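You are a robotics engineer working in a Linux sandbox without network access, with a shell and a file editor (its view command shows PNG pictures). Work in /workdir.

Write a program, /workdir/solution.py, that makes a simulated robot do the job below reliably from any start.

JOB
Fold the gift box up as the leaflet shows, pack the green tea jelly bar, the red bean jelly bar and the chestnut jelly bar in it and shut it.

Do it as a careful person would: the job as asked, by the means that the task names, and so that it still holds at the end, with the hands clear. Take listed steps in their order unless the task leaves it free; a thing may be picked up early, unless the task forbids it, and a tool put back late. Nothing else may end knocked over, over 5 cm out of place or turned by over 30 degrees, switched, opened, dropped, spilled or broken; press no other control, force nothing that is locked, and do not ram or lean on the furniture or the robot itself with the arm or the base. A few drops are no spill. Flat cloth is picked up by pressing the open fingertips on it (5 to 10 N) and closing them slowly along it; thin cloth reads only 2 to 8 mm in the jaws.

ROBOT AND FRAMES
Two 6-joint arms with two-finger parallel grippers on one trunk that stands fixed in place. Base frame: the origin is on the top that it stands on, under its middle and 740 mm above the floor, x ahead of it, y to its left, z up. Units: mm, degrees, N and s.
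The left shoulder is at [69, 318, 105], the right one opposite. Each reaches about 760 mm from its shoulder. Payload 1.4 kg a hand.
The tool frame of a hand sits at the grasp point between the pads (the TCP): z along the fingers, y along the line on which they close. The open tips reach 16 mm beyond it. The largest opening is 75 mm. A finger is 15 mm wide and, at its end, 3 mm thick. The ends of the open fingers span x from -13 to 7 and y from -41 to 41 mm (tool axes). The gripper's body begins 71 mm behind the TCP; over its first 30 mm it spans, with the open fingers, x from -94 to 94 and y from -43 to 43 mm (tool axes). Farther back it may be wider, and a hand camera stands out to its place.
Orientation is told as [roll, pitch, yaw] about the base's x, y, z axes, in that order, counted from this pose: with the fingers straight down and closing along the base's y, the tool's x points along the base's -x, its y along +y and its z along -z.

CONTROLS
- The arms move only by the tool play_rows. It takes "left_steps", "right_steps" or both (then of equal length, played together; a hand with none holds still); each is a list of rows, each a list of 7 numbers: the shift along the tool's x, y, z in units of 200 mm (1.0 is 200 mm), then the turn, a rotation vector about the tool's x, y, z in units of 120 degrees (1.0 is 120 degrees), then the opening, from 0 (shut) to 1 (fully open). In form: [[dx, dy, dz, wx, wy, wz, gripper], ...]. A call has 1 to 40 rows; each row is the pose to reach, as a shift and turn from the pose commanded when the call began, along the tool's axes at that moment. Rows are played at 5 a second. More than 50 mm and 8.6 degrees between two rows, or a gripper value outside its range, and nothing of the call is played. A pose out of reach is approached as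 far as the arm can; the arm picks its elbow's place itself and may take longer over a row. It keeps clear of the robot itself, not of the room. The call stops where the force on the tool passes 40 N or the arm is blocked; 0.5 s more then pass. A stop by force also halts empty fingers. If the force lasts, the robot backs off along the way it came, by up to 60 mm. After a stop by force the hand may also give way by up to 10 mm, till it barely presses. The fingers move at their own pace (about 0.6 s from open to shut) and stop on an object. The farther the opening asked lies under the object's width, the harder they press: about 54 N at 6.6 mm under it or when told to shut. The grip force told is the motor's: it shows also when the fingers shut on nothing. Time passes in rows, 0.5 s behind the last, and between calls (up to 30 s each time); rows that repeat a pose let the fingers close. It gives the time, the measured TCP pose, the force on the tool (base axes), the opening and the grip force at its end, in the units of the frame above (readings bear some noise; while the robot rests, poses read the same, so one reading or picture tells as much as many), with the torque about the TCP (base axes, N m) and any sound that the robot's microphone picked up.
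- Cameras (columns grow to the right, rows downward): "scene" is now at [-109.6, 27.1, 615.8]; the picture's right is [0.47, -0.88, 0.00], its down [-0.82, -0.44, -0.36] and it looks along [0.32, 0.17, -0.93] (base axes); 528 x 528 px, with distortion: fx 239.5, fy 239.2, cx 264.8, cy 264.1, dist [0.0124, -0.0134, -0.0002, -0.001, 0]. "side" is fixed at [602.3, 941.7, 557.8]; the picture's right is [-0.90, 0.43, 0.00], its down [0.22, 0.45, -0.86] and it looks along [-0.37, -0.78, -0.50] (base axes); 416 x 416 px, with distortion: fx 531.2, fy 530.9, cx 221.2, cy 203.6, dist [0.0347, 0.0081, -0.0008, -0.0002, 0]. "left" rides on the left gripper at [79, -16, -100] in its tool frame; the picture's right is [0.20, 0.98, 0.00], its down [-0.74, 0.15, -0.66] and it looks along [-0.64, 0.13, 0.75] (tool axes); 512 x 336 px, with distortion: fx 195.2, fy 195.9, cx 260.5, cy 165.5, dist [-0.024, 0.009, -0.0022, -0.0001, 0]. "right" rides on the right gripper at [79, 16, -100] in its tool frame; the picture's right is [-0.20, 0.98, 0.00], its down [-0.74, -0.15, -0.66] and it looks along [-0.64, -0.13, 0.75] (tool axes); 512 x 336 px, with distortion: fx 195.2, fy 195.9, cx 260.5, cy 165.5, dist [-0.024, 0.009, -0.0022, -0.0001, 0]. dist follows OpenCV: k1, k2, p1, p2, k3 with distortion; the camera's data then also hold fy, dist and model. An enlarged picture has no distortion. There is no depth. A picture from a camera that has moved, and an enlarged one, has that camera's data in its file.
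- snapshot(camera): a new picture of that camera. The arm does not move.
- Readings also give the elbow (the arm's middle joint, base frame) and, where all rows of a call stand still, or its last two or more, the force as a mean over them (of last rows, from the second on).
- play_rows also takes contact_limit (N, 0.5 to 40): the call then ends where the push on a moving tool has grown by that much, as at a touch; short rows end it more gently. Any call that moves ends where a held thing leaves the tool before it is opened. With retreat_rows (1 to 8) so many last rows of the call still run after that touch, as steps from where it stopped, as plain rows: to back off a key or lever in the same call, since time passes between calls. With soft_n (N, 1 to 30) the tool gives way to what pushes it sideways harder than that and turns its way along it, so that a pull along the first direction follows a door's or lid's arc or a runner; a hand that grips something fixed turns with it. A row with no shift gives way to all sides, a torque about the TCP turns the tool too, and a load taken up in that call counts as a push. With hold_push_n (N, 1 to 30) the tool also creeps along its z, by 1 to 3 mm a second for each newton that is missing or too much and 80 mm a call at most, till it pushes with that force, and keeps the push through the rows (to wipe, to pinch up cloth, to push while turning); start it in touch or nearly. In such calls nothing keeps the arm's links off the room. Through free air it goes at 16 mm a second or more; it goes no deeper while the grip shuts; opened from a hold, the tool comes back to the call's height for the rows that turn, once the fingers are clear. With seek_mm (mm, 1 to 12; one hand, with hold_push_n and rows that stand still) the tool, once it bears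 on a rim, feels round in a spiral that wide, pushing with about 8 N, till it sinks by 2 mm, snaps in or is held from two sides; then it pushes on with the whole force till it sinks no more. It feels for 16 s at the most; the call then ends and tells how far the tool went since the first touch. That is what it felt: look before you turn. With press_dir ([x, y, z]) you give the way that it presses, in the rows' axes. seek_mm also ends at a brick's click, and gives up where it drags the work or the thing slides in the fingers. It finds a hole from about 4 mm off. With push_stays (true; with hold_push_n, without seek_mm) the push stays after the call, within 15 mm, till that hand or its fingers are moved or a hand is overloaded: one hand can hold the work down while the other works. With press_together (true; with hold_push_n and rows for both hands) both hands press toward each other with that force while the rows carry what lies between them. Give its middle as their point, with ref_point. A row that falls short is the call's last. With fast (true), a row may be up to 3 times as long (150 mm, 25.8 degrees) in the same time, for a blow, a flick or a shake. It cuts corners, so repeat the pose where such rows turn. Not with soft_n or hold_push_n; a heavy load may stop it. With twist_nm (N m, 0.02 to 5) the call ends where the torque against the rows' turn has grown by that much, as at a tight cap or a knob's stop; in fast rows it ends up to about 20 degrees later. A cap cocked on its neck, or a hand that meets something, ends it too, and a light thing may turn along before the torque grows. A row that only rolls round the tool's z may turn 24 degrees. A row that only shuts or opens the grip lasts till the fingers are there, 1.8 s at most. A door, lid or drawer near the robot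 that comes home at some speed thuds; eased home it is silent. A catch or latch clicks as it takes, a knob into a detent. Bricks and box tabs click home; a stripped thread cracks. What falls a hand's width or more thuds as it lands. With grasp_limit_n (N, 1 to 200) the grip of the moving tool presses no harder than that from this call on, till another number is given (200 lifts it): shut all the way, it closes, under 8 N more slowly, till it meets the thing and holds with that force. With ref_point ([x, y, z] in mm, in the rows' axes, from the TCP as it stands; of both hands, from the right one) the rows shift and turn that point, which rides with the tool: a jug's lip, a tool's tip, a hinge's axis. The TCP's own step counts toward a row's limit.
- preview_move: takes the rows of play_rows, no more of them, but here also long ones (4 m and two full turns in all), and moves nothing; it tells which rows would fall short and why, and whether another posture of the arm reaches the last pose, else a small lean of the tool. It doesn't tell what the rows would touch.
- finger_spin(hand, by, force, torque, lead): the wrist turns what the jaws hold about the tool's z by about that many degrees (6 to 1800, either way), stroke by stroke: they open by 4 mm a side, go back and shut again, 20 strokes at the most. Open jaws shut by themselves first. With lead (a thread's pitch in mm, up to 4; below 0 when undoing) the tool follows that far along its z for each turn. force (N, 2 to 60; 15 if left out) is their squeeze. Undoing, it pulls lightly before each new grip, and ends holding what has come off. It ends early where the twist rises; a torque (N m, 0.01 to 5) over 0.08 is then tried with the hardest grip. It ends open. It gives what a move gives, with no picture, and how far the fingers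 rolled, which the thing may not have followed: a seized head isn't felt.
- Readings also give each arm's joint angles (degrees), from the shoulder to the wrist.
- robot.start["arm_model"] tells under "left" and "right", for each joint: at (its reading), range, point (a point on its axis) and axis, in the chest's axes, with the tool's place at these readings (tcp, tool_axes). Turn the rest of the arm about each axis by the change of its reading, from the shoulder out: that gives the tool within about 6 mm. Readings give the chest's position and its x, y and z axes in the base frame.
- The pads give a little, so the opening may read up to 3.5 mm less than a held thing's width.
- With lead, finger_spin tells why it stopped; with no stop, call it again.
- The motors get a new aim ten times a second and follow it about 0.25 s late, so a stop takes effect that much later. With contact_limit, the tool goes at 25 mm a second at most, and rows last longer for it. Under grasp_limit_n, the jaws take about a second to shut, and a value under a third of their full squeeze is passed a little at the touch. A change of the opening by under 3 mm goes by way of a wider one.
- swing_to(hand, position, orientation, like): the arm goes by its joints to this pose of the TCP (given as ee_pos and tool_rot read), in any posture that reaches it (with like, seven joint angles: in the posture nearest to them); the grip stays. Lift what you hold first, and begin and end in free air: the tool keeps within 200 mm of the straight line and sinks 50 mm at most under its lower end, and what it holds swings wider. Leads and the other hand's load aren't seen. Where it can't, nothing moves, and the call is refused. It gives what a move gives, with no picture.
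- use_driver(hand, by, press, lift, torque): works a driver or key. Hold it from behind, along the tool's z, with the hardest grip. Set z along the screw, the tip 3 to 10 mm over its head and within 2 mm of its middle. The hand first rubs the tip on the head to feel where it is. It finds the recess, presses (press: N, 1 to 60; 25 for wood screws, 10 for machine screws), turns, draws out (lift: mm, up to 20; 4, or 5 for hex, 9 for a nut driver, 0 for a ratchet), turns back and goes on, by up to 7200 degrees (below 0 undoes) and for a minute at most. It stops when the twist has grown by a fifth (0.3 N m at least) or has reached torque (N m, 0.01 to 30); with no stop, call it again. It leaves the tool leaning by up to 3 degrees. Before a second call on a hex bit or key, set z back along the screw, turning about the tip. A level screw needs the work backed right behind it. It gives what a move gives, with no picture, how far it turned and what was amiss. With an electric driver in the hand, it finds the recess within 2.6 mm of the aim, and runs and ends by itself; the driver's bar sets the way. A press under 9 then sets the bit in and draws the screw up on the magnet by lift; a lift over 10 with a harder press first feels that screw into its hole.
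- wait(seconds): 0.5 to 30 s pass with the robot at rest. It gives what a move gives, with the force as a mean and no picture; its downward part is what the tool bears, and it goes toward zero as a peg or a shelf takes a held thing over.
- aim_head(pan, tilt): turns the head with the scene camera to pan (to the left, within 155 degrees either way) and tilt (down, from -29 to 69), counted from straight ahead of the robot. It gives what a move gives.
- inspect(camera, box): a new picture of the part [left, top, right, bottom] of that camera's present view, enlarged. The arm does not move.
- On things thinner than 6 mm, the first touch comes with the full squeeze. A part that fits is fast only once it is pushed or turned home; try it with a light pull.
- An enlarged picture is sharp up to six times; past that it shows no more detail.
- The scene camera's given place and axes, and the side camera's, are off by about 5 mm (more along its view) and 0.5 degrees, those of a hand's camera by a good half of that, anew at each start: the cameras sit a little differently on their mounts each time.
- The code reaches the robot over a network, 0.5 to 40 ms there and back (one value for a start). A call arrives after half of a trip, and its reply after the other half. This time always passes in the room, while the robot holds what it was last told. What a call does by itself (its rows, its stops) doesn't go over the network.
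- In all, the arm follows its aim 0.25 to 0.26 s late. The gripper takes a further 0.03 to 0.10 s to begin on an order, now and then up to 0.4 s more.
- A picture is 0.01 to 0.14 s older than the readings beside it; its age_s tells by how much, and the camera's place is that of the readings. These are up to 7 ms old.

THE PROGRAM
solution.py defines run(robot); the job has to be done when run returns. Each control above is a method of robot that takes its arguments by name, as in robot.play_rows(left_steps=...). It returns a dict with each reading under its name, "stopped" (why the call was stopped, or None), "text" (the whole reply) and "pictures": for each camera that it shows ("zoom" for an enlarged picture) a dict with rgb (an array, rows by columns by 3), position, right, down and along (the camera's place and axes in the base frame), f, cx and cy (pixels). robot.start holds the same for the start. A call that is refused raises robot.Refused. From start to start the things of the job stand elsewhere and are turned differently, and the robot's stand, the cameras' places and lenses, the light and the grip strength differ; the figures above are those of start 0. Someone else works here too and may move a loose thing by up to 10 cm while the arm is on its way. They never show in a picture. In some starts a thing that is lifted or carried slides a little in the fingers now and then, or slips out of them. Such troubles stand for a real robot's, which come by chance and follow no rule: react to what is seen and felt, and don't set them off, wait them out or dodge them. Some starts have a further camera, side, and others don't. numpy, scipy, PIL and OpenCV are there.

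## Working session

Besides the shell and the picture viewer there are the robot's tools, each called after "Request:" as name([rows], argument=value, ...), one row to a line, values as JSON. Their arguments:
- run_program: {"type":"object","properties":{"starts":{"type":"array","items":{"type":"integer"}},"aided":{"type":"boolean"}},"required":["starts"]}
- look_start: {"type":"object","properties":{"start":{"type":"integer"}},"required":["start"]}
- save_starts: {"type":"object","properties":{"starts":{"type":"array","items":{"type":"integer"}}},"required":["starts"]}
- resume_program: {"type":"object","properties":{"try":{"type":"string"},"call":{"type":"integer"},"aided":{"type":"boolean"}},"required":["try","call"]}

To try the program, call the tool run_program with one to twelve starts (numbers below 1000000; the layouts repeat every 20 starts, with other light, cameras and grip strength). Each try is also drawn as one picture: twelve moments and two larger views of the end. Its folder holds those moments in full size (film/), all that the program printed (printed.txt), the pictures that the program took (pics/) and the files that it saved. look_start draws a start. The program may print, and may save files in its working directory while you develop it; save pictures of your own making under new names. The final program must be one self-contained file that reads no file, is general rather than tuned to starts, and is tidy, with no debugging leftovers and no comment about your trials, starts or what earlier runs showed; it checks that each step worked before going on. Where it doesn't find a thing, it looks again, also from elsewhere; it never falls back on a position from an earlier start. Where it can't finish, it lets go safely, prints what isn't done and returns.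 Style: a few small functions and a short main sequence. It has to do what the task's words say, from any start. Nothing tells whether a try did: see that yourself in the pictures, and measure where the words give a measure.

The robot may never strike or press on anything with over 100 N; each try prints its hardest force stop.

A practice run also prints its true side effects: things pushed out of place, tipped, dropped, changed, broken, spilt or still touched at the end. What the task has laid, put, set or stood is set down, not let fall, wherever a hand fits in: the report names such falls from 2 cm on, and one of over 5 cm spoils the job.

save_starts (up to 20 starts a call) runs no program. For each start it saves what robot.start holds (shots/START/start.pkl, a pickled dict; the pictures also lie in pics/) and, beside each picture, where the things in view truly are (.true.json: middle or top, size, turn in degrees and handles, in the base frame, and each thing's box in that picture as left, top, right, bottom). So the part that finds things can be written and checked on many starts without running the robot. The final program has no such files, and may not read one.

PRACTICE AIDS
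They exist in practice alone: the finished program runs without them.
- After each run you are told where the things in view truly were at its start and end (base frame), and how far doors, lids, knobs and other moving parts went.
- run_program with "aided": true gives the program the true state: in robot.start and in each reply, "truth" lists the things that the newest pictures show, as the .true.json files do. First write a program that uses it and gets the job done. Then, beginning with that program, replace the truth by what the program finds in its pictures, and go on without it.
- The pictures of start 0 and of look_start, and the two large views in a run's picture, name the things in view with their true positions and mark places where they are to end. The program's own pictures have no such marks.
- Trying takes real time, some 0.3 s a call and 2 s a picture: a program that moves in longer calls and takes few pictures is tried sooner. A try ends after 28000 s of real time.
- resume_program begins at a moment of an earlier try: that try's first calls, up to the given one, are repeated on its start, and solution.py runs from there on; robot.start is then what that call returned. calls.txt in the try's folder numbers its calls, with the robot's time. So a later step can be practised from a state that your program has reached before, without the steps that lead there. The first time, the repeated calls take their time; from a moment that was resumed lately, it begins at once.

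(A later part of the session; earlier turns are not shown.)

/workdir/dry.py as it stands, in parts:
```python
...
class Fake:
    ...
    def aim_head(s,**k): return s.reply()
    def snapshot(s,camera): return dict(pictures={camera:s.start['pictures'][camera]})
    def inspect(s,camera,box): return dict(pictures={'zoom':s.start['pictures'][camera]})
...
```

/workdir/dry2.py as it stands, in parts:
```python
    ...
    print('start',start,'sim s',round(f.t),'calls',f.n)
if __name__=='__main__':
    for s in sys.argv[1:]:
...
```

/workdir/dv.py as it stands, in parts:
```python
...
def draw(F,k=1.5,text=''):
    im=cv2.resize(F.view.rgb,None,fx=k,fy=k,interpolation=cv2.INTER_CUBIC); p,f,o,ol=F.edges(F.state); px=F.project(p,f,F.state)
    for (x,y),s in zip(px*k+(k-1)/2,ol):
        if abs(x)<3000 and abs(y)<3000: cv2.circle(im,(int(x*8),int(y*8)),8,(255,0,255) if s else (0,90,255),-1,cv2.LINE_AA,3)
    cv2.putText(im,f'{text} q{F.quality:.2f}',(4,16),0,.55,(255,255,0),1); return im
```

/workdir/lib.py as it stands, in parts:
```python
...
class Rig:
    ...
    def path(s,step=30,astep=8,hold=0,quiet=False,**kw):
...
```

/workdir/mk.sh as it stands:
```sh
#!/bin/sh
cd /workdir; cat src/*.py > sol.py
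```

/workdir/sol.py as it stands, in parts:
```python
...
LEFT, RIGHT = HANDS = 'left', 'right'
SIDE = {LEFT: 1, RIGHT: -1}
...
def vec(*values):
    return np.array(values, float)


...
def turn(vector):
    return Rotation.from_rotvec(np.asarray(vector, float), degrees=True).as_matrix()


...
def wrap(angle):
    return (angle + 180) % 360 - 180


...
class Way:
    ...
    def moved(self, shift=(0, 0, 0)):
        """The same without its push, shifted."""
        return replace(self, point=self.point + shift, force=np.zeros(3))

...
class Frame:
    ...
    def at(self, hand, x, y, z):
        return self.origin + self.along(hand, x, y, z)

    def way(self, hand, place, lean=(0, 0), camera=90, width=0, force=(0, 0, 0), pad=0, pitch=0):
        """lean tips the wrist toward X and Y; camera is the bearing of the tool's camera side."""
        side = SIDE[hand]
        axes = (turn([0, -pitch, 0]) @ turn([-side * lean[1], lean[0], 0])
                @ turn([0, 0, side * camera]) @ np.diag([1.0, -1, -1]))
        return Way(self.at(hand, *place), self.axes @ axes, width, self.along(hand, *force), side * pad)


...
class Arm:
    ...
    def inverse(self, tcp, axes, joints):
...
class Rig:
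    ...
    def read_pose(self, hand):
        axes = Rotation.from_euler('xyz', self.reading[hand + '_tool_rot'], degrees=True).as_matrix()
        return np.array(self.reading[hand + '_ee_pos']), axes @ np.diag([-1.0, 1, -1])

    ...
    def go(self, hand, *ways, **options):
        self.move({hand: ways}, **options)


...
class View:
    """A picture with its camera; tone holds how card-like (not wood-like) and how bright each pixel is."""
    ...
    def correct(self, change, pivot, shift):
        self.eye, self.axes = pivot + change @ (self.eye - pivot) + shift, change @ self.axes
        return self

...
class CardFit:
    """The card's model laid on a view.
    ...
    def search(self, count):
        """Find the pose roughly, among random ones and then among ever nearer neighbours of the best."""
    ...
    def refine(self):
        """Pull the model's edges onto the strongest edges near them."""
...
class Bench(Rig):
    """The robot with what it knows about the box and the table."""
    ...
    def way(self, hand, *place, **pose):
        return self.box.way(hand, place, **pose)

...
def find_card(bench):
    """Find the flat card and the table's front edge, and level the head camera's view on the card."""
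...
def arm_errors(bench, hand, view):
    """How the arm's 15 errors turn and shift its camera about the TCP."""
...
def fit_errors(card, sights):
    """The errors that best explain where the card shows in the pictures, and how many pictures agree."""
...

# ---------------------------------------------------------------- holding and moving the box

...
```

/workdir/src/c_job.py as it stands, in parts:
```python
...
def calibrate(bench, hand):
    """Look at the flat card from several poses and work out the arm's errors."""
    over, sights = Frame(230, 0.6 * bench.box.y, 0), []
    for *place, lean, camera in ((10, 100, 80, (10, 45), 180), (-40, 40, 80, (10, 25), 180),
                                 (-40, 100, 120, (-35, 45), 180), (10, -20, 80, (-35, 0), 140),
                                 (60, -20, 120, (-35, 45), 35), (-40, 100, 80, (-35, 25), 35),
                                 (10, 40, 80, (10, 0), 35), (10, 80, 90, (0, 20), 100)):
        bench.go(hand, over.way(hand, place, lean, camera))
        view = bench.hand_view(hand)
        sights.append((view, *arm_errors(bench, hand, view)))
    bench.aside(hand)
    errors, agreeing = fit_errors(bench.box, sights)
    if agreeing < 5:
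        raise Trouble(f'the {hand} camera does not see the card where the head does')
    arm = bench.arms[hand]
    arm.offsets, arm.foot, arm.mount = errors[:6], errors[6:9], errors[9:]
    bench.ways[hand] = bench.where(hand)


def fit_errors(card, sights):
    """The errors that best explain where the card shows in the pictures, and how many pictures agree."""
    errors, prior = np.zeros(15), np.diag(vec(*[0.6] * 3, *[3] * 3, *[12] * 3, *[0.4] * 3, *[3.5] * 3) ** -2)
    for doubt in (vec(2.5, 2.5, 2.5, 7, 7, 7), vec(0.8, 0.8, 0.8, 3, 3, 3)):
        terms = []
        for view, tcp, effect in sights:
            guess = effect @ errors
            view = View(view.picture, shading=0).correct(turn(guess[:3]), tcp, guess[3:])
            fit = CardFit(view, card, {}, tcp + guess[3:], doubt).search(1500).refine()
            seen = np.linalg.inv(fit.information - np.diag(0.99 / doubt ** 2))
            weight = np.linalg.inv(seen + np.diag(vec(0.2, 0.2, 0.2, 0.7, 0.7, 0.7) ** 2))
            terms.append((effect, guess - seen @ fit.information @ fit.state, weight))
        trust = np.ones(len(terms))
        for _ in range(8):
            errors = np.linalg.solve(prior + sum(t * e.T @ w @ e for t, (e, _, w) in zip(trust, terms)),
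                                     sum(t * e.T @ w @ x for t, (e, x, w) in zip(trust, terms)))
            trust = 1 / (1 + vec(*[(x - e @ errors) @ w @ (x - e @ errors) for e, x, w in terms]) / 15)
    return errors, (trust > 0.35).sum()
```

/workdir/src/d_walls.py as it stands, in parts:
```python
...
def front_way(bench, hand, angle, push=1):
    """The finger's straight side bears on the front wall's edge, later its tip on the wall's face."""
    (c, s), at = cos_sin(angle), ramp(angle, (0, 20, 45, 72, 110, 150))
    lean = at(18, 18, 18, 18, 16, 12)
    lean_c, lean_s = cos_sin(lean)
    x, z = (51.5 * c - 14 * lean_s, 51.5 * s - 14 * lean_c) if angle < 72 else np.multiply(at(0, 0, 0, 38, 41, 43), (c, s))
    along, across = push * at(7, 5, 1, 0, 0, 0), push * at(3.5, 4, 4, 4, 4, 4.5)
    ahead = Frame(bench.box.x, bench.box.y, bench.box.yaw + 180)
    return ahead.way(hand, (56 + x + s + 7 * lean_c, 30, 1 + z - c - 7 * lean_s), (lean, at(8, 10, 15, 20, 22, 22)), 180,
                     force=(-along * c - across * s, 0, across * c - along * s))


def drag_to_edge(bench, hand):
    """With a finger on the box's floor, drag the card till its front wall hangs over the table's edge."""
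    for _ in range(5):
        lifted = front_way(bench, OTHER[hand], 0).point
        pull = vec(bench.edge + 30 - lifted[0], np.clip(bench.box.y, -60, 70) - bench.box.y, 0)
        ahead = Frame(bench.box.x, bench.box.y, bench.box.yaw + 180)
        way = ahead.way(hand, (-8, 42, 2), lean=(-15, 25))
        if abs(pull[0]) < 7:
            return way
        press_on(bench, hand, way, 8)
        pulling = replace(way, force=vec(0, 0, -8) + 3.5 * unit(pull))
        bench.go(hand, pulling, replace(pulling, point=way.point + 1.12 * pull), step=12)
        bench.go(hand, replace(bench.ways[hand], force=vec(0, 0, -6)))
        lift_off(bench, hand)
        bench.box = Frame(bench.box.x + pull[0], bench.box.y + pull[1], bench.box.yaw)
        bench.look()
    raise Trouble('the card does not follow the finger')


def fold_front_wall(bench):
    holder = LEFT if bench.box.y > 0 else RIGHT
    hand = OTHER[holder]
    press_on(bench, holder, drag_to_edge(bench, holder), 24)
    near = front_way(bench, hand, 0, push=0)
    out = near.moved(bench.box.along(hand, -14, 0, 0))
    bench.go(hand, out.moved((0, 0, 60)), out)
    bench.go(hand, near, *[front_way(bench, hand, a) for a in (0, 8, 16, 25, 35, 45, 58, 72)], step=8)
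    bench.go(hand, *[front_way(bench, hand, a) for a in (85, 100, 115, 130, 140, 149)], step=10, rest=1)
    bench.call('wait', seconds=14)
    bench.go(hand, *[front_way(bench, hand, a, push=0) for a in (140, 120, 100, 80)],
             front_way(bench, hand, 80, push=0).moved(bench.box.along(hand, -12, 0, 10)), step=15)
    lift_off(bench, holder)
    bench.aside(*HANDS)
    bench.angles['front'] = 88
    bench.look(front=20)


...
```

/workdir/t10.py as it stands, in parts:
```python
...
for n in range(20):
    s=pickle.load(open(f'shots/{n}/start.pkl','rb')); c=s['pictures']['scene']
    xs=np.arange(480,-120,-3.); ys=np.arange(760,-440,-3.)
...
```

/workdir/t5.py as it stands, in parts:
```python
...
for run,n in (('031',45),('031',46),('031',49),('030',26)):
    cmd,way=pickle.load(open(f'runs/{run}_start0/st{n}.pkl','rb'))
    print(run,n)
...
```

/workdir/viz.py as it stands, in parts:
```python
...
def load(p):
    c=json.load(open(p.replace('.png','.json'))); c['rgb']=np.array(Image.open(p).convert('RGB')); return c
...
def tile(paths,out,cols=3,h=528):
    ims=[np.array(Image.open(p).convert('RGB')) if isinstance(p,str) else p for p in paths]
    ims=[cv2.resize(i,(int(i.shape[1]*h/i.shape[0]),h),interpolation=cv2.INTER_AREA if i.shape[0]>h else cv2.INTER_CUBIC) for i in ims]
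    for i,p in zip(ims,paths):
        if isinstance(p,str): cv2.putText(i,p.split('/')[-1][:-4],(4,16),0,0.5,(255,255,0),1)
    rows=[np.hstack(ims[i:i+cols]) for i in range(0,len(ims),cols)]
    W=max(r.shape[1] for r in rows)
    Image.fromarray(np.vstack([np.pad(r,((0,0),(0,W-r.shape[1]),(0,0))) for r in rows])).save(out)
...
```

```bash
cd /workdir; sed -i "s/return dict(pictures=/return dict(text='',stopped=None,pictures=/" dry.py; python3 dry2.py 0 -t; python3 dry2.py 2 9 16
```

```text
prepare 40
 WARN ['press_on:578', 'drag_to_edge:648'] 5 rows {'lcam': (-3, 5)}
 WARN ['fold_front_wall:664'] 11 rows {'rJ4': (-14, 9)}
 WARN ['fold_front_wall:665'] 18 rows {'rJ4': (-11, 4)}
fold_front_wall 84
turn_round 108
fold_back_wall 147
 WARN ['fold_ears:736', 'fold_all_ears:818'] 11 rows {'lelbow': (-3, 10)}
 WARN ['fold_ears:738', 'fold_all_ears:818'] 7 rows {'lcam': (-5, 2)}
 WARN ['fold_ears:736', 'fold_all_ears:822'] 11 rows {'relbow': (-3, 10)}
 WARN ['fold_ears:738', 'fold_all_ears:822'] 7 rows {'rcam': (-5, 2)}
fold_all_ears 223
snapped True
first_side 258
snapped True
second_side 294
start 0 sim s 294 calls 122
 WARN ['press_on:577', 'drag_to_edge:648'] 9 rows {'lcam': (-22, 8)}
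 WARN ['press_on:578', 'drag_to_edge:648'] 5 rows {'lcam': (-34, 4)}
 WARN ['drag_to_edge:650', 'fold_front_wall:661'] 8 rows {'lcam': (-29, 1)}
 WARN ['press_on:577', 'fold_front_wall:661'] 3 rows {'lcam': (2, 1)}
 WARN ['press_on:578', 'fold_front_wall:661'] 9 rows {'lcam': (-39, 9)}
 WARN ['fold_front_wall:664'] 12 rows {'lcam': (-39, 12), 'rJ4': (-24, 8)}
 WARN ['fold_front_wall:665'] 18 rows {'lcam': (-39, 18), 'rJ4': (-31, 4)}
 WARN ['fold_front_wall:666'] 11 rows {'lcam': (-39, 11), 'rJ4': (-33, 3)}
 WARN ['fold_front_wall:668'] 7 rows {'lcam': (-39, 7), 'rJ4': (-24, 7)}
 WARN ['lift_off:583', 'fold_front_wall:670'] 7 rows {'lcam': (-30, 1), 'rJ4': (-24, 7)}
 WARN ['lift_off:584', 'fold_front_wall:670'] 2 rows {'rJ4': (-24, 2), 'lcam': (2, 2)}
 WARN ['aside:500', 'fold_front_wall:671'] 10 rows {'rJ4': (-34, 2)}
 WARN ['fold_ears:736', 'fold_all_ears:818'] 11 rows {'lelbow': (-3, 10)}
 WARN ['fold_ears:738', 'fold_all_ears:818'] 7 rows {'lcam': (-5, 2)}
 WARN ['fold_ears:736', 'fold_all_ears:822'] 11 rows {'relbow': (-3, 10)}
 WARN ['fold_ears:738', 'fold_all_ears:822'] 7 rows {'rcam': (-5, 2)}
snapped True
snapped True
start 2 sim s 290 calls 121
 WARN ['fold_ears:736', 'fold_all_ears:818'] 11 rows {'lelbow': (-3, 10)}
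 WARN ['fold_ears:738', 'fold_all_ears:818'] 7 rows {'lcam': (-5, 2)}
 WARN ['fold_ears:736', 'fold_all_ears:822'] 11 rows {'relbow': (-3, 10)}
 WARN ['fold_ears:738', 'fold_all_ears:822'] 7 rows {'rcam': (-5, 2)}
snapped True
snapped True
start 9 sim s 296 calls 122
 WARN ['calibrate:541', 'prepare:813'] 7 rows {'lcam': (-3, 7)}
 WARN ['calibrate:541', 'prepare:813'] 10 rows {'rpole': (3, 4)}
 WARN ['fold_front_wall:664'] 10 rows {'rJ4': (-28, 8)}
 WARN ['fold_ears:736', 'fold_all_ears:818'] 11 rows {'lelbow': (-3, 10)}
 WARN ['fold_ears:738', 'fold_all_ears:818'] 7 rows {'lcam': (-5, 2)}
 WARN ['fold_ears:736', 'fold_all_ears:822'] 11 rows {'relbow': (-3, 10)}
 WARN ['fold_ears:738', 'fold_all_ears:822'] 7 rows {'rcam': (-5, 2)}
snapped True
snapped True
start 16 sim s 294 calls 122
```

```bash
cd /workdir; python3 - <<'E'
import re
p='src/d_walls.py'; s=open(p).read()
s=s.replace("(lean, at(8, 10, 15, 20, 22, 22)), 180","(lean, 25), 180")
s=s.replace("way = ahead.way(hand, (-8, 42, 2), lean=(-15, 25))","way = ahead.way(hand, (-8, 42, 2), lean=(-12, 25), camera=70)")
s=s.replace("holder = LEFT if bench.box.y > 0 else RIGHT","holder = LEFT if wrap(bench.box.yaw - 180) < 0 else RIGHT")
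s=s.replace("np.clip(bench.box.y, -60, 70)","np.clip(bench.box.y, -50, 50)")
s=s.replace("bench.go(hand, out.moved((0, 0, 60)), out)","bench.go(hand, replace(out.moved((0, 0, 45)), axes=front_way(bench, hand, 150).axes), out)")
open(p,'w').write(s)
E
./mk.sh; python3 dry2.py 0 1 2 4 6 9 11 16 18| grep -v "fold_ears\|snapped"
```

```text
start 0 sim s 295 calls 122
start 1 sim s 293 calls 122
start 2 sim s 293 calls 121
start 4 sim s 292 calls 121
start 6 sim s 295 calls 122
start 9 sim s 298 calls 124
start 11 sim s 292 calls 121
 WARN ['calibrate:541', 'prepare:813'] 7 rows {'lcam': (-3, 7)}
 WARN ['calibrate:541', 'prepare:813'] 10 rows {'rpole': (3, 4)}
start 16 sim s 296 calls 122
start 18 sim s 296 calls 122
```

```bash
cd /workdir; sed -i "s/Frame(230, 0.6 \* bench.box.y, 0)/Frame(230, np.clip(0.6 * bench.box.y, -55, 55), 0)/" src/c_job.py; ./mk.sh; cat > solution.py <<'E'
import sys; sys.path.insert(0,'/workdir')
import dev
def run(robot): dev.run(robot,stop=4,cheat=True)
E
```

```text
(no output)
```

Request:
run_program(starts=[0,2,9,16], aided=true)

```text
start 0: the program ran to its end; ended at 166 s after 84 calls; force stops 0; side effects: none; picture: runs/061_start0/film.png
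truly, at the start (base frame, mm): gift box middle [205.0, 98.0, 1.0], turned 85.0 degrees; green tea jelly bar middle [217.0, 413.0, 13.0], turned 3.0 degrees; gift box inside top [201.0, 98.0, 2.0], turned 85.0 degrees; red bean jelly bar middle [217.0, 485.0, 13.0], turned -4.0 degrees; chestnut jelly bar middle [217.0, 557.0, 13.0], turned 2.0 degrees; sweets tray middle [217.0, 485.0, 6.0], turned 0.0 degrees; gift box left front ear middle [275.0, -26.0, 1.0], turned to -0.0 degrees (shut 90.0, open 0.0); gift box left inner wall middle [190.0, -80.0, 1.0], turned to 0.0 degrees (shut 90.0, open 0.0); gift box left wall top middle [192.0, -52.0, 1.0], turned to 0.0 degrees (shut 90.0, open 0.0); gift box left outer wall middle [195.0, -24.0, 1.0], turned to -0.0 degrees (shut 90.0, open 0.0); gift box right inner wall middle [221.0, 275.0, 1.0], turned to 0.0 degrees (shut 90.0, open 0.0); gift box right wall top middle [218.0, 248.0, 1.0], turned to 0.0 degrees (shut 90.0, open 0.0); gift box left back ear middle [115.0, -13.0, 1.0], turned to 0.0 degrees (shut 90.0, open 0.0); gift box front wall middle [287.0, 91.0, 1.0], turned to 0.0 degrees (shut 90.0, open 0.0); gift box right outer wall middle [216.0, 219.0, 1.0], turned to 0.0 degrees (shut 90.0, open 0.0); gift box right back ear middle [135.0, 222.0, 1.0], turned to 0.0 degrees (shut 90.0, open 0.0)
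truly, at the end (base frame, mm): gift box middle [241.0, 0.0, 1.0], turned -91.0 degrees; green tea jelly bar middle [217.0, 413.0, 13.0], turned 3.0 degrees; gift box inside top [245.0, 0.0, 2.0], turned -91.0 degrees; red bean jelly bar middle [217.0, 485.0, 13.0], turned -4.0 degrees; chestnut jelly bar middle [217.0, 557.0, 13.0], turned 2.0 degrees; gift box left inner wall middle [243.0, 178.0, 1.0], turned to 0.5 degrees (shut 90.0, open 0.0); gift box right lid wing middle [295.0, -107.0, 110.0], turned to 0.2 degrees (shut 90.0, open 0.0); gift box right inner wall middle [238.0, -178.0, 1.0], turned to -0.0 degrees (shut 90.0, open 0.0); gift box left lid wing middle [298.0, 106.0, 110.0], turned to 0.1 degrees (shut 90.0, open 0.0); gift box left wall top middle [243.0, 150.0, 1.0], turned to -0.4 degrees (shut 90.0, open 0.0); gift box right wall top middle [238.0, -150.0, 1.0], turned to 0.0 degrees (shut 90.0, open 0.0); gift box right back ear middle [299.0, -118.0, 25.0], turned to -8.8 degrees (shut 90.0, open 0.0); gift box left back ear middle [302.0, 117.0, 25.0], turned to -8.8 degrees (shut 90.0, open 0.0); gift box left outer wall middle [243.0, 122.0, 1.0], turned to 0.0 degrees (shut 90.0, open 0.0); gift box right outer wall middle [239.0, -122.0, 1.0], turned to 0.1 degrees (shut 90.0, open 0.0); gift box left front ear middle [184.0, 119.0, 25.0], turned to -0.8 degrees (shut 90.0, open 0.0)
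truly, parts that move: gift box left front ear turns from 90 (shut) to 0 (open) degrees: -0 at the start, -13.2 to -0 on the way, -0.8 at the end; gift box left inner wall turns from 90 (shut) to 0 (open) degrees: 0 at the start, 0 to 1.1 on the way, 0.5 at the end; gift box left wall top turns from 90 (shut) to 0 (open) degrees: 0 at the start, -0.8 to 0 on the way, -0.4 at the end; gift box left outer wall turns from 90 (shut) to 0 (open) degrees: -0 at the start, -0.7 to 0.2 on the way, 0 at the end; gift box right inner wall turns from 90 (shut) to 0 (open) degrees: 0 at the start, 0 to 0 on the way, -0 at the end; gift box right wall top turns from 90 (shut) to 0 (open) degrees: 0 at the start, 0 to 0 on the way, 0 at the end; gift box left back ear turns from 90 (shut) to 0 (open) degrees: 0 at the start, -22.3 to 0.1 on the way, -8.8 at the end; gift box front wall turns from 90 (shut) to 0 (open) degrees: 0 at the start, 0 to 144.1 on the way, 85.6 at the end
== 0 prepare (call 2, 1 s)
gauge [ 0.1 -1.7  0. ] yaw -0.0 edge 342.0
== 1 fold_front_wall (call 39, 50 s)
 #46 look (265,49,172) err(-1,-0,0)
 #57 look (265,49,172) err(-1,0,-0) front=88
== 2 turn_round (call 57, 98 s)
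 #64 look (242,2,-68) err(-0,1,-0) front=86/86
 #72 look (241,-0,-1) err(-0,0,0) front=86/86
== 3 fold_back_wall (call 72, 125 s)
 #84 look (240,-1,-1) err(-1,1,-0) front=86 back=83 lid=4
== end (call 84, 166 s) clicks 0

start 2: the program ran to its end; ended at 169 s after 90 calls; force stops 0; side effects: none; picture: runs/061_start2/film.png
truly, at the start (base frame, mm): gift box middle [185.0, 75.0, 1.0], turned 112.0 degrees; green tea jelly bar middle [184.0, 463.0, 13.0], turned 69.0 degrees; gift box inside top [181.0, 73.0, 2.0], turned 112.0 degrees; red bean jelly bar middle [118.0, 493.0, 13.0], turned 62.0 degrees; chestnut jelly bar middle [53.0, 522.0, 13.0], turned 68.0 degrees; gift box right front ear middle [215.0, 214.0, 1.0], turned to -0.0 degrees (shut 90.0, open 0.0); gift box front wall middle [260.0, 105.0, 1.0], turned to 0.0 degrees (shut 90.0, open 0.0); gift box left inner wall middle [252.0, -90.0, 1.0], turned to 0.0 degrees (shut 90.0, open 0.0); gift box right outer wall middle [138.0, 188.0, 1.0], turned to 0.0 degrees (shut 90.0, open 0.0); gift box right wall top middle [128.0, 214.0, 1.0], turned to 0.0 degrees (shut 90.0, open 0.0); gift box left wall top middle [241.0, -65.0, 1.0], turned to 0.0 degrees (shut 90.0, open 0.0); gift box right inner wall middle [117.0, 240.0, 1.0], turned to 0.0 degrees (shut 90.0, open 0.0); gift box left front ear middle [304.0, -4.0, 1.0], turned to -0.0 degrees (shut 90.0, open 0.0); gift box left outer wall middle [231.0, -38.0, 1.0], turned to -0.0 degrees (shut 90.0, open 0.0); gift box left back ear middle [155.0, -65.0, 1.0], turned to 0.0 degrees (shut 90.0, open 0.0); sweets tray middle [118.0, 493.0, 6.0], turned 66.0 degrees
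truly, at the end (base frame, mm): gift box middle [241.0, -7.0, 1.0], turned -91.0 degrees; green tea jelly bar middle [184.0, 463.0, 13.0], turned 69.0 degrees; gift box inside top [245.0, -7.0, 2.0], turned -91.0 degrees; red bean jelly bar middle [118.0, 493.0, 13.0], turned 62.0 degrees; chestnut jelly bar middle [53.0, 522.0, 13.0], turned 68.0 degrees; gift box left inner wall middle [244.0, 171.0, 1.0], turned to 0.6 degrees (shut 90.0, open 0.0); gift box left lid wing middle [297.0, 99.0, 110.0], turned to 0.1 degrees (shut 90.0, open 0.0); gift box right lid wing middle [293.0, -114.0, 110.0], turned to 0.3 degrees (shut 90.0, open 0.0); gift box right inner wall middle [237.0, -185.0, 1.0], turned to -0.0 degrees (shut 90.0, open 0.0); gift box left wall top middle [244.0, 144.0, 1.0], turned to -0.4 degrees (shut 90.0, open 0.0); gift box left back ear middle [303.0, 110.0, 25.0], turned to -9.3 degrees (shut 90.0, open 0.0); gift box right wall top middle [238.0, -157.0, 1.0], turned to 0.0 degrees (shut 90.0, open 0.0); gift box right back ear middle [299.0, -125.0, 25.0], turned to -9.3 degrees (shut 90.0, open 0.0); gift box left outer wall middle [243.0, 115.0, 1.0], turned to 0.0 degrees (shut 90.0, open 0.0); gift box right outer wall middle [238.0, -129.0, 1.0], turned to 0.1 degrees (shut 90.0, open 0.0); gift box left front ear middle [185.0, 112.0, 25.0], turned to -0.8 degrees (shut 90.0, open 0.0)
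truly, parts that move: gift box right front ear turns from 90 (shut) to 0 (open) degrees: -0 at the start, -11.4 to 0.1 on the way, -0.8 at the end; gift box front wall turns from 90 (shut) to 0 (open) degrees: 0 at the start, 0 to 143.2 on the way, 85 at the end; gift box left inner wall turns from 90 (shut) to 0 (open) degrees: 0 at the start, 0 to 1 on the way, 0.6 at the end; gift box right outer wall turns from 90 (shut) to 0 (open) degrees: 0 at the start, 0 to 0.2 on the way, 0.1 at the end; gift box right wall top turns from 90 (shut) to 0 (open) degrees: 0 at the start, -0.1 to 0 on the way, 0 at the end; gift box left wall top turns from 90 (shut) to 0 (open) degrees: 0 at the start, -0.7 to 0 on the way, -0.4 at the end; gift box right inner wall turns from 90 (shut) to 0 (open) degrees: 0 at the start, 0 to 0 on the way, -0 at the end; gift box left front ear turns from 90 (shut) to 0 (open) degrees: -0 at the start, -11.4 to -0 on the way, -0.8 at the end
== 0 prepare (call 2, 1 s)
gauge [-3.1  7.2  0. ] yaw 0.5 edge 340.0
== 1 fold_front_wall (call 39, 48 s)
 #46 look (272,61,-157) err(1,1,0)
 #53 look (277,56,-157) err(1,2,0)
 #64 look (274,54,-154) err(0,1,1) front=88/85
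== 2 turn_round (call 64, 105 s)
 #70 look (240,4,-68) err(1,1,1) front=85/85
 #78 look (239,2,-1) err(2,1,0) front=86/85
== 3 fold_back_wall (call 78, 130 s)
 #90 look (239,2,-1) err(1,2,0) front=86 back=85 lid=1
== end (call 90, 169 s) clicks 0

start 9: the program ran to its end; ended at 177 s after 92 calls; force stops 0; side effects: none; picture: runs/061_start9/film.png
truly, at the start (base frame, mm): gift box middle [174.0, 103.0, 1.0], turned 62.0 degrees; green tea jelly bar middle [59.0, 466.0, 13.0], turned -95.0 degrees; gift box inside top [170.0, 104.0, 2.0], turned 62.0 degrees; red bean jelly bar middle [130.0, 456.0, 13.0], turned -102.0 degrees; chestnut jelly bar middle [201.0, 446.0, 13.0], turned -96.0 degrees; gift box right inner wall middle [258.0, 260.0, 1.0], turned to 0.0 degrees (shut 90.0, open 0.0); gift box right front ear middle [300.0, 168.0, 1.0], turned to -0.0 degrees (shut 90.0, open 0.0); gift box right wall top middle [245.0, 235.0, 1.0], turned to 0.0 degrees (shut 90.0, open 0.0); gift box right outer wall middle [231.0, 210.0, 1.0], turned to 0.0 degrees (shut 90.0, open 0.0); gift box right back ear middle [158.0, 244.0, 1.0], turned to 0.0 degrees (shut 90.0, open 0.0); gift box front wall middle [246.0, 64.0, 1.0], turned to 0.0 degrees (shut 90.0, open 0.0); sweets tray middle [130.0, 456.0, 6.0], turned -98.0 degrees; gift box right lid wing middle [79.0, 275.0, 1.0], turned to 0.0 degrees (shut 90.0, open 0.0); gift box left front ear middle [189.0, -39.0, 1.0], turned to -0.0 degrees (shut 90.0, open 0.0); gift box back wall middle [101.0, 141.0, 1.0], turned to -0.0 degrees (shut 90.0, open 0.0); gift box lid middle [30.0, 180.0, 1.0], turned to -0.0 degrees (shut 90.0, open 0.0)
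truly, at the end (base frame, mm): gift box middle [240.0, -3.0, 1.0], turned -91.0 degrees; green tea jelly bar middle [59.0, 466.0, 13.0], turned -95.0 degrees; gift box inside top [244.0, -3.0, 2.0], turned -91.0 degrees; red bean jelly bar middle [130.0, 456.0, 13.0], turned -102.0 degrees; chestnut jelly bar middle [201.0, 446.0, 13.0], turned -96.0 degrees; gift box left inner wall middle [242.0, 175.0, 1.0], turned to 0.5 degrees (shut 90.0, open 0.0); gift box left lid wing middle [296.0, 103.0, 110.0], turned to 0.2 degrees (shut 90.0, open 0.0); gift box right lid wing middle [293.0, -111.0, 110.0], turned to 0.3 degrees (shut 90.0, open 0.0); gift box right inner wall middle [238.0, -182.0, 1.0], turned to 0.0 degrees (shut 90.0, open 0.0); gift box left wall top middle [242.0, 147.0, 1.0], turned to -0.4 degrees (shut 90.0, open 0.0); gift box left back ear middle [302.0, 113.0, 26.0], turned to -10.4 degrees (shut 90.0, open 0.0); gift box right wall top middle [238.0, -154.0, 1.0], turned to 0.0 degrees (shut 90.0, open 0.0); gift box right back ear middle [299.0, -122.0, 25.0], turned to -10.4 degrees (shut 90.0, open 0.0); gift box left outer wall middle [242.0, 119.0, 1.0], turned to 0.0 degrees (shut 90.0, open 0.0); gift box right outer wall middle [239.0, -125.0, 1.0], turned to 0.1 degrees (shut 90.0, open 0.0); gift box left front ear middle [181.0, 115.0, 25.0], turned to -6.4 degrees (shut 90.0, open 0.0)
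truly, parts that move: gift box right inner wall turns from 90 (shut) to 0 (open) degrees: 0 at the start, 0 to 0 on the way, 0 at the end; gift box right front ear turns from 90 (shut) to 0 (open) degrees: -0 at the start, -18.5 to -0 on the way, -6.4 at the end; gift box right wall top turns from 90 (shut) to 0 (open) degrees: 0 at the start, 0 to 0 on the way, 0 at the end; gift box right outer wall turns from 90 (shut) to 0 (open) degrees: 0 at the start, 0 to 0.3 on the way, 0.1 at the end; gift box right back ear turns from 90 (shut) to 0 (open) degrees: 0 at the start, -25.3 to 0.2 on the way, -10.4 at the end; gift box front wall turns from 90 (shut) to 0 (open) degrees: 0 at the start, 0 to 145.6 on the way, 86.1 at the end; gift box right lid wing turns from 90 (shut) to 0 (open) degrees: 0 at the start, 0 to 0.3 on the way, 0.3 at the end; gift box left front ear turns from 90 (shut) to 0 (open) degrees: -0 at the start, -18.5 to -0 on the way, -6.4 at the end
== 0 prepare (call 2, 2 s)
gauge [-5.1  4.6  0. ] yaw -0.2 edge 338.0
== 1 fold_front_wall (call 39, 49 s)
 #46 look (278,45,147) err(-1,1,0)
 #53 look (288,43,147) err(0,2,-0)
 #65 look (288,43,146) err(0,1,0) front=89
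== 2 turn_round (call 65, 107 s)
 #72 look (236,4,-68) err(1,1,-0) front=86/87
 #80 look (236,3,-1) err(1,1,0) front=88/87
== 3 fold_back_wall (call 80, 136 s)
 #92 look (236,2,-1) err(1,1,0) front=87 back=88 lid=-4
== end (call 92, 177 s) clicks 0

start 16: the program ran to its end; ended at 26 s after 22 calls; force stops 0; side effects: none; picture: runs/061_start16/film.png
truly, at the start (base frame, mm): gift box middle [207.0, 135.0, 1.0], turned 80.0 degrees; green tea jelly bar middle [205.0, 420.0, 13.0], turned -7.0 degrees; gift box inside top [203.0, 136.0, 2.0], turned 80.0 degrees; red bean jelly bar middle [218.0, 491.0, 13.0], turned -14.0 degrees; chestnut jelly bar middle [230.0, 562.0, 13.0], turned -8.0 degrees; sweets tray middle [218.0, 491.0, 6.0], turned -10.0 degrees; gift box right inner wall middle [238.0, 310.0, 1.0], turned to 0.0 degrees (shut 90.0, open 0.0); gift box left front ear middle [266.0, 5.0, 1.0], turned to -0.0 degrees (shut 90.0, open 0.0); gift box left inner wall middle [176.0, -40.0, 1.0], turned to 0.0 degrees (shut 90.0, open 0.0); gift box right lid wing middle [63.0, 269.0, 1.0], turned to 0.0 degrees (shut 90.0, open 0.0); gift box right back ear middle [149.0, 265.0, 1.0], turned to 0.0 degrees (shut 90.0, open 0.0); gift box right wall top middle [233.0, 283.0, 1.0], turned to 0.0 degrees (shut 90.0, open 0.0); gift box left wall top middle [181.0, -13.0, 1.0], turned to 0.0 degrees (shut 90.0, open 0.0); gift box right outer wall middle [228.0, 255.0, 1.0], turned to 0.0 degrees (shut 90.0, open 0.0); gift box left outer wall middle [186.0, 15.0, 1.0], turned to -0.0 degrees (shut 90.0, open 0.0); gift box right front ear middle [307.0, 237.0, 1.0], turned to -0.0 degrees (shut 90.0, open 0.0)
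truly, at the end (base frame, mm): gift box middle [207.0, 135.0, 1.0], turned 80.0 degrees; green tea jelly bar middle [205.0, 420.0, 13.0], turned -7.0 degrees; gift box inside top [203.0, 136.0, 2.0], turned 80.0 degrees; red bean jelly bar middle [218.0, 491.0, 13.0], turned -14.0 degrees; chestnut jelly bar middle [230.0, 562.0, 13.0], turned -8.0 degrees; gift box right front ear middle [307.0, 237.0, 1.0], turned to -0.0 degrees (shut 90.0, open 0.0); gift box right wall top middle [233.0, 283.0, 1.0], turned to 0.0 degrees (shut 90.0, open 0.0); gift box right inner wall middle [238.0, 310.0, 1.0], turned to 0.0 degrees (shut 90.0, open 0.0); gift box right outer wall middle [228.0, 255.0, 1.0], turned to 0.0 degrees (shut 90.0, open 0.0); gift box right back ear middle [149.0, 265.0, 1.0], turned to 0.0 degrees (shut 90.0, open 0.0); gift box front wall middle [287.0, 121.0, 1.0], turned to 0.0 degrees (shut 90.0, open 0.0); gift box back wall middle [126.0, 149.0, 1.0], turned to -0.0 degrees (shut 90.0, open 0.0); gift box right lid wing middle [63.0, 269.0, 1.0], turned to 0.0 degrees (shut 90.0, open 0.0); sweets tray middle [218.0, 491.0, 6.0], turned -10.0 degrees; gift box lid middle [47.0, 164.0, 1.0], turned to -0.0 degrees (shut 90.0, open 0.0); gift box left front ear middle [266.0, 5.0, 1.0], turned to -0.0 degrees (shut 90.0, open 0.0)
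truly, parts that move: gift box right inner wall turns from 90 (shut) to 0 (open) degrees: 0 at the start, 0 to 0 on the way, 0 at the end; gift box left front ear turns from 90 (shut) to 0 (open) degrees: -0 at the start, -0 to -0 on the way, -0 at the end; gift box left inner wall turns from 90 (shut) to 0 (open) degrees: 0 at the start, 0 to 0 on the way, 0 at the end; gift box right lid wing turns from 90 (shut) to 0 (open) degrees: 0 at the start, 0 to 0 on the way, 0 at the end; gift box right back ear turns from 90 (shut) to 0 (open) degrees: 0 at the start, 0 to 0 on the way, 0 at the end; gift box right wall top turns from 90 (shut) to 0 (open) degrees: 0 at the start, 0 to 0 on the way, 0 at the end; gift box left wall top turns from 90 (shut) to 0 (open) degrees: 0 at the start, 0 to 0 on the way, 0 at the end; gift box right outer wall turns from 90 (shut) to 0 (open) degrees: 0 at the start, 0 to 0 on the way, 0 at the end
== 0 prepare (call 2, 2 s)
TROUBLE the left camera does not see the card where the head does ['prepare:813', 'calibrate:547']
 #22 at l[ -58. -148.  109.] F[ 2.  1. -2.] r[-219. -431.  104.] F[-1.  0. -0.]
```

```bash
cd /workdir; ls runs/061_start16/pics | head -40; python3 viz.py 061_start16 4 250 "3:11"; cat runs/061_start16/calls.txt | head -24 | tr '\n' ';'
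```

```text
000_left.json
000_left.png
000_right.json
000_right.png
000_scene.json
000_scene.png
000_side.json
000_side.png
002_scene.json
002_scene.png
004_zoom.json
004_zoom.png
005_zoom.json
005_zoom.png
008_left.json
008_left.png
010_left.json
010_left.png
012_left.json
012_left.png
015_left.json
015_left.png
017_left.json
017_left.png
019_left.json
019_left.png
022_left.json
022_left.png
024_left.json
024_left.png
runs/061_start16 8
1 1.5 s aim_head;2 1.5 s snapshot;3 3.7 s play_rows;4 3.7 s inspect;5 5.9 s inspect;6 8.1 s play_rows;7 8.1 s snapshot;8 9.2 s play_rows;9 9.2 s snapshot;10 11.4 s play_rows;11 11.4 s snapshot;12 14.0 s play_rows;13 14.0 s snapshot;14 17.4 s play_rows;15 17.4 s snapshot;16 18.9 s play_rows;17 18.9 s snapshot;18 21.0 s play_rows;19 21.0 s snapshot;20 23.7 s play_rows;21 23.7 s snapshot;22 25.8 s play_rows;
```

View /workdir/tmp/a.png

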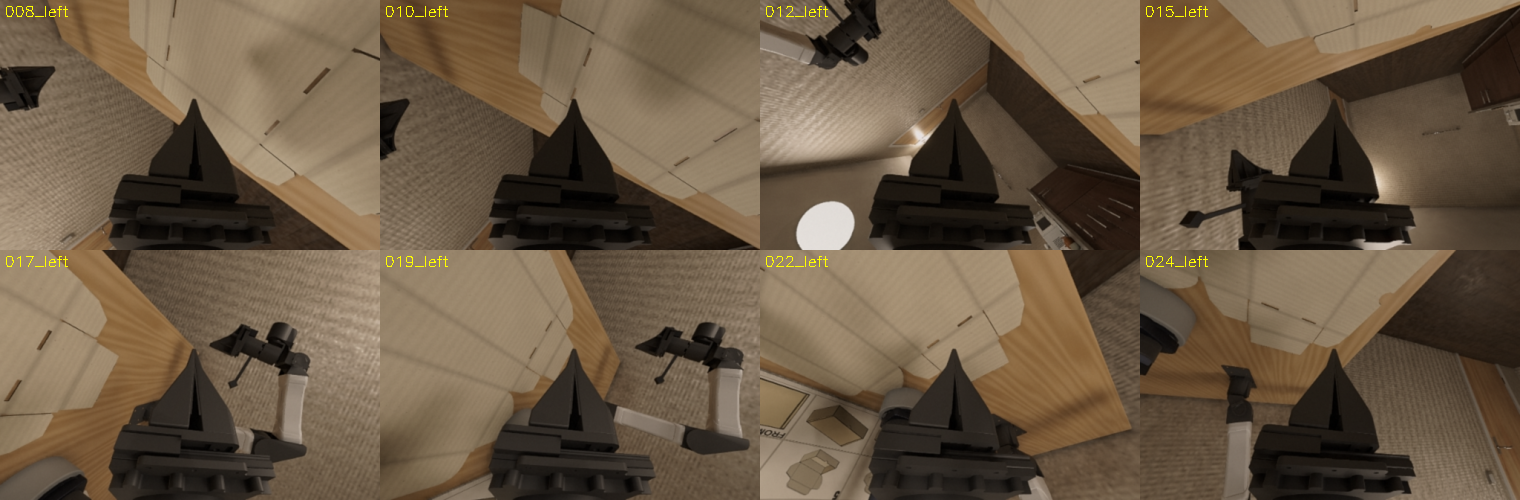

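```bash
cd /workdir; cat > t20.py <<'E'
import sys,glob,pickle,numpy as np,viz,dv,sol
from sol import *
np.set_printoptions(precision=1,suppress=True,linewidth=200)
def replay(run,hand):
    d=glob.glob(f'runs/{run}')[0]; n=int(run.split('start')[1])%20
    st=pickle.load(open(f'shots/{n}/start.pkl','rb'))
    zs=[viz.load(p) for p in sorted(glob.glob(d+'/pics/*_zoom.png'))]
    class Rb:
        start=st
        def aim_head(s,**k): return dict(text='')
        def snapshot(s,camera): return dict(text='',pictures={'scene':viz.load(d+'/pics/002_scene.png')})
        def inspect(s,**k): return dict(text='',pictures={'zoom':zs.pop(0)})
    b=Bench(Rb()); b.move=lambda *a,**k:None; find_card(b)
    p0=viz.load(d+f'/pics/000_{hand}.png'); v0=View(p0); t0,a0=b.read_pose(hand); Rc=a0.T@v0.axes; pc=a0.T@(v0.eye-t0)
    S=[]; q=vec(-40*SIDE[hand],20,110,50,60,0)
    for p in sorted(glob.glob(d+f'/pics/*_{hand}.png'))[1:9]:
        v=View(viz.load(p),0); a=v.axes@Rc.T; t=v.eye-a@pc; q=b.arms[hand].inverse(t,a,vec(-40*SIDE[hand],20,110,50,60,0)); b.joints=lambda h,q=q:q
        S.append((v,*arm_errors(b,hand,v)))
    return b,S
if __name__=='__main__':
    b,S=replay(sys.argv[1],sys.argv[2]); print(b.box.x,b.box.y,b.box.yaw)
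    fits=[]; orig=CardFit.refine
    def ref(s): fits.append(s); return orig(s)
    CardFit.refine=ref
    e,n=fit_errors(b.box,S); print(e,n)
    for f in fits: print(f.state,round(f.quality,2))
    viz.tile([dv.draw(f,1) for f in fits],'tmp/a.png',4,250)
E
python3 t20.py 061_start16 left
```

```text
206.2764220138452 132.5599676163295 170.1520466712845
[ -0.3  -1.    0.5  -7.9   2.6  -0.3 -33.   -4.9   5.1   0.4  -0.5   0.2  -5.4  -4.6   4.6] 2
[-2.4  9.9  0.5  5.1  5.6 12. ] 0.83
[ 3.4  9.1  0.1  1.5 19.1  1. ] 0.82
[-0.9 -4.3 -3.6  0.3 -8.7 12. ] 0.24
[  5.4   2.3  -1.1   3.   12.1 -14.4] 0.21
[-2.7  2.2  5.1  0.1 -7.1  3.8] 0.24
[ 3.2 -2.4  4.7 10.9 10.5  1.9] 0.16
[ 3.5  4.1 -1.5 12.9 10.7  6.2] 0.16
[ 4.2  9.  -0.   1.7 30.6 -8.8] 0.95
[-1.5  2.1  0.4  2.1  0.9  2.8] 0.83
[ 1.   1.8  0.2  3.6  4.4 -5.1] 0.82
[ 2.4  2.7 -1.3 -0.7  3.  -9. ] 0.92
[ 1.8  0.9 -0.4  1.1  7.  -6.2] 0.61
[ 0.4 -0.5  0.1  1.3  1.4 -3. ] 0.23
[ 1.8 -0.7 -1.9 -2.1  9.1 -5.1] 0.16
[ 0.4 -0.8 -0.9  2.1  2.9 -2.2] 0.15
[ 1.3  2.3 -0.  -3.3 12.  -8. ] 0.95
```

View /workdir/tmp/a.png

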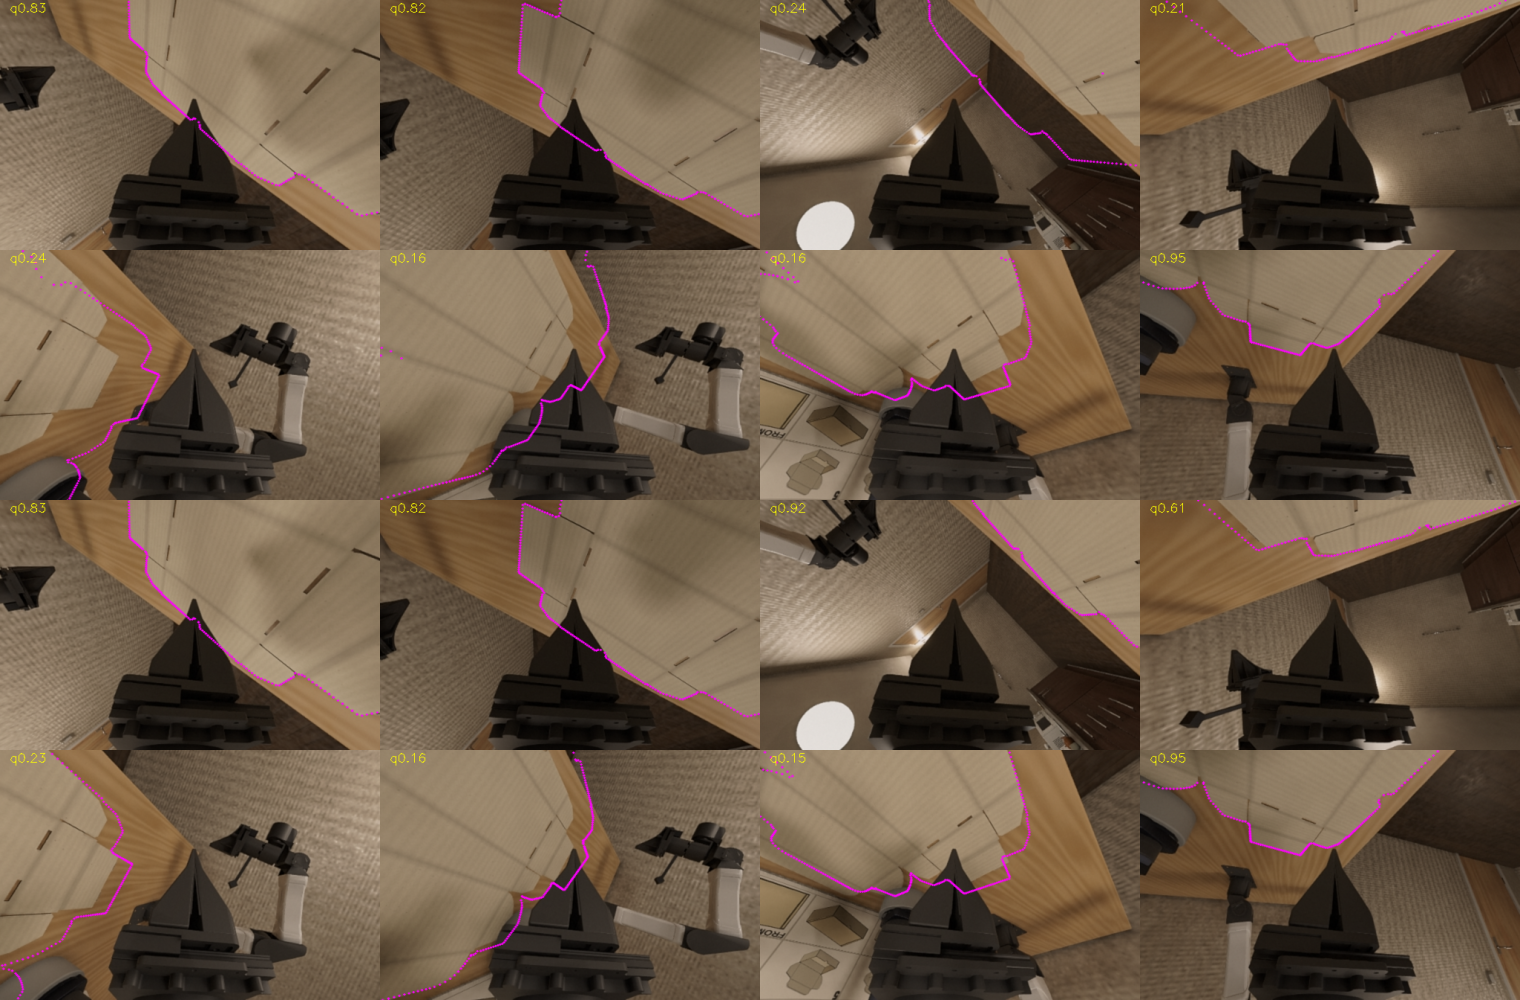

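```bash
cd /workdir; python3 - <<'E'
p='src/c_job.py'; s=open(p).read()
a=s.index('def fit_errors'); b=s.index('# ---------------------------------------------------------------- holding')
s=s[:a]+'''def fit_errors(card, sights):
    """The errors that best explain where the card shows in the pictures, and how many pictures agree."""
    errors, prior = np.zeros(15), np.diag(vec(*[0.8] * 3, *[4] * 3, *[18] * 3, *[0.4] * 3, *[3.5] * 3) ** -2)
    for turn_doubt, shift_doubt, count in ((5, 14, 5000), (2.5, 7, 1500), (0.8, 3, 500)):
        terms, doubt = [], np.repeat([turn_doubt, shift_doubt], 3)
        for view, tcp, effect in sights:
            guess = effect @ errors
            view = View(view.picture, shading=0).correct(turn(guess[:3]), tcp, guess[3:])
            fit = CardFit(view, card, {}, tcp + guess[3:], doubt).search(count).refine()
            seen = np.linalg.inv(fit.information - np.diag(0.99 / doubt ** 2))
            weight = np.linalg.inv(seen + np.diag(vec(0.2, 0.2, 0.2, 0.7, 0.7, 0.7) ** 2))
            if fit.quality > 0.55:
                terms.append((effect, guess - seen @ fit.information @ fit.state, weight))
        trust = np.ones(len(terms))
        for _ in range(8 if terms else 0):
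            errors = np.linalg.solve(prior + sum(t * e.T @ w @ e for t, (e, _, w) in zip(trust, terms)),
                                     sum(t * e.T @ w @ x for t, (e, x, w) in zip(trust, terms)))
            trust = 1 / (1 + vec(*[(x - e @ errors) @ w @ (x - e @ errors) for e, x, w in terms]) / 15)
    return errors, (trust > 0.35).sum()


'''+s[b:]
open(p,'w').write(s)
E
./mk.sh; time python3 t20.py 061_start16 left; for s in 0 2 9; do for h in left right; do python3 t20.py 061_start$s $h | sed -n '2p;19,26p' | tr '\n' ' ' | sed 's/  */ /g'; echo; done; done
```

```text
206.2764220138452 132.5599676163295 170.1520466712845
[ -0.3  -1.    0.5  -7.9   2.6  -0.3 -33.   -4.9   5.1   0.4  -0.5   0.2  -5.4  -4.6   4.6] 2
[-2.4  9.9  0.5  5.1  5.6 12. ] 0.83
[ 3.4  9.1  0.1  1.5 19.1  1. ] 0.82
[-0.9 -4.3 -3.6  0.3 -8.7 12. ] 0.24
[  5.4   2.3  -1.1   3.   12.1 -14.4] 0.21
[-2.7  2.2  5.1  0.1 -7.1  3.8] 0.24
[ 3.2 -2.4  4.7 10.9 10.5  1.9] 0.16
[ 3.5  4.1 -1.5 12.9 10.7  6.2] 0.16
[ 4.2  9.  -0.   1.7 30.6 -8.8] 0.95
[-1.5  2.1  0.4  2.1  0.9  2.8] 0.83
[ 1.   1.8  0.2  3.6  4.4 -5.1] 0.82
[ 2.4  2.7 -1.3 -0.7  3.  -9. ] 0.92
[ 1.8  0.9 -0.4  1.1  7.  -6.2] 0.61
[ 0.4 -0.5  0.1  1.3  1.4 -3. ] 0.23
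[ 1.8 -0.7 -1.9 -2.1  9.1 -5.1] 0.16
[ 0.4 -0.8 -0.9  2.1  2.9 -2.2] 0.15
[ 1.3  2.3 -0.  -3.3 12.  -8. ] 0.95
[-0.5 0.2 0.3 0.1 -1.5 -1.9 1.5 -0. -0.6 -0.2 -0.5 -0. -6.4 2.1 4.3] 8 
[-0.3 0.5 0.4 1.6 0.4 -4.3 4.3 0.9 -4.8 -0.2 -0.4 -0. -2.8 -1.3 0.3] 7 
[-0.4 0.1 0.6 -1. 0.8 -0.2 -6.7 4.9 -0.3 -0.1 -0.4 -0. -3.4 0.7 1.4] 8 
[-0.2 0.1 0. 2.1 -0.4 -1.1 4.9 7.8 -5.5 -0.3 -0.3 -0. 1.8 0.4 -3.2] 8 
[ -0.4 -0. 0.3 -1.5 -0.8 -1.1 -11.2 6.2 -0.9 -0.4 -0.1 0. 1.1 -0. -0.9] 8 
[ 0.1 0.1 -0.3 -3.3 -0.1 -0.5 -21.2 4. -3.7 0.1 -0.1 -0. -1.2 1.2 1.9] 8 Traceback (most recent call last):
  File "<stdin>", line 2, in <module>
ValueError: substring not found

real	0m7.837s
user	0m7.760s
sys	0m0.462s
```

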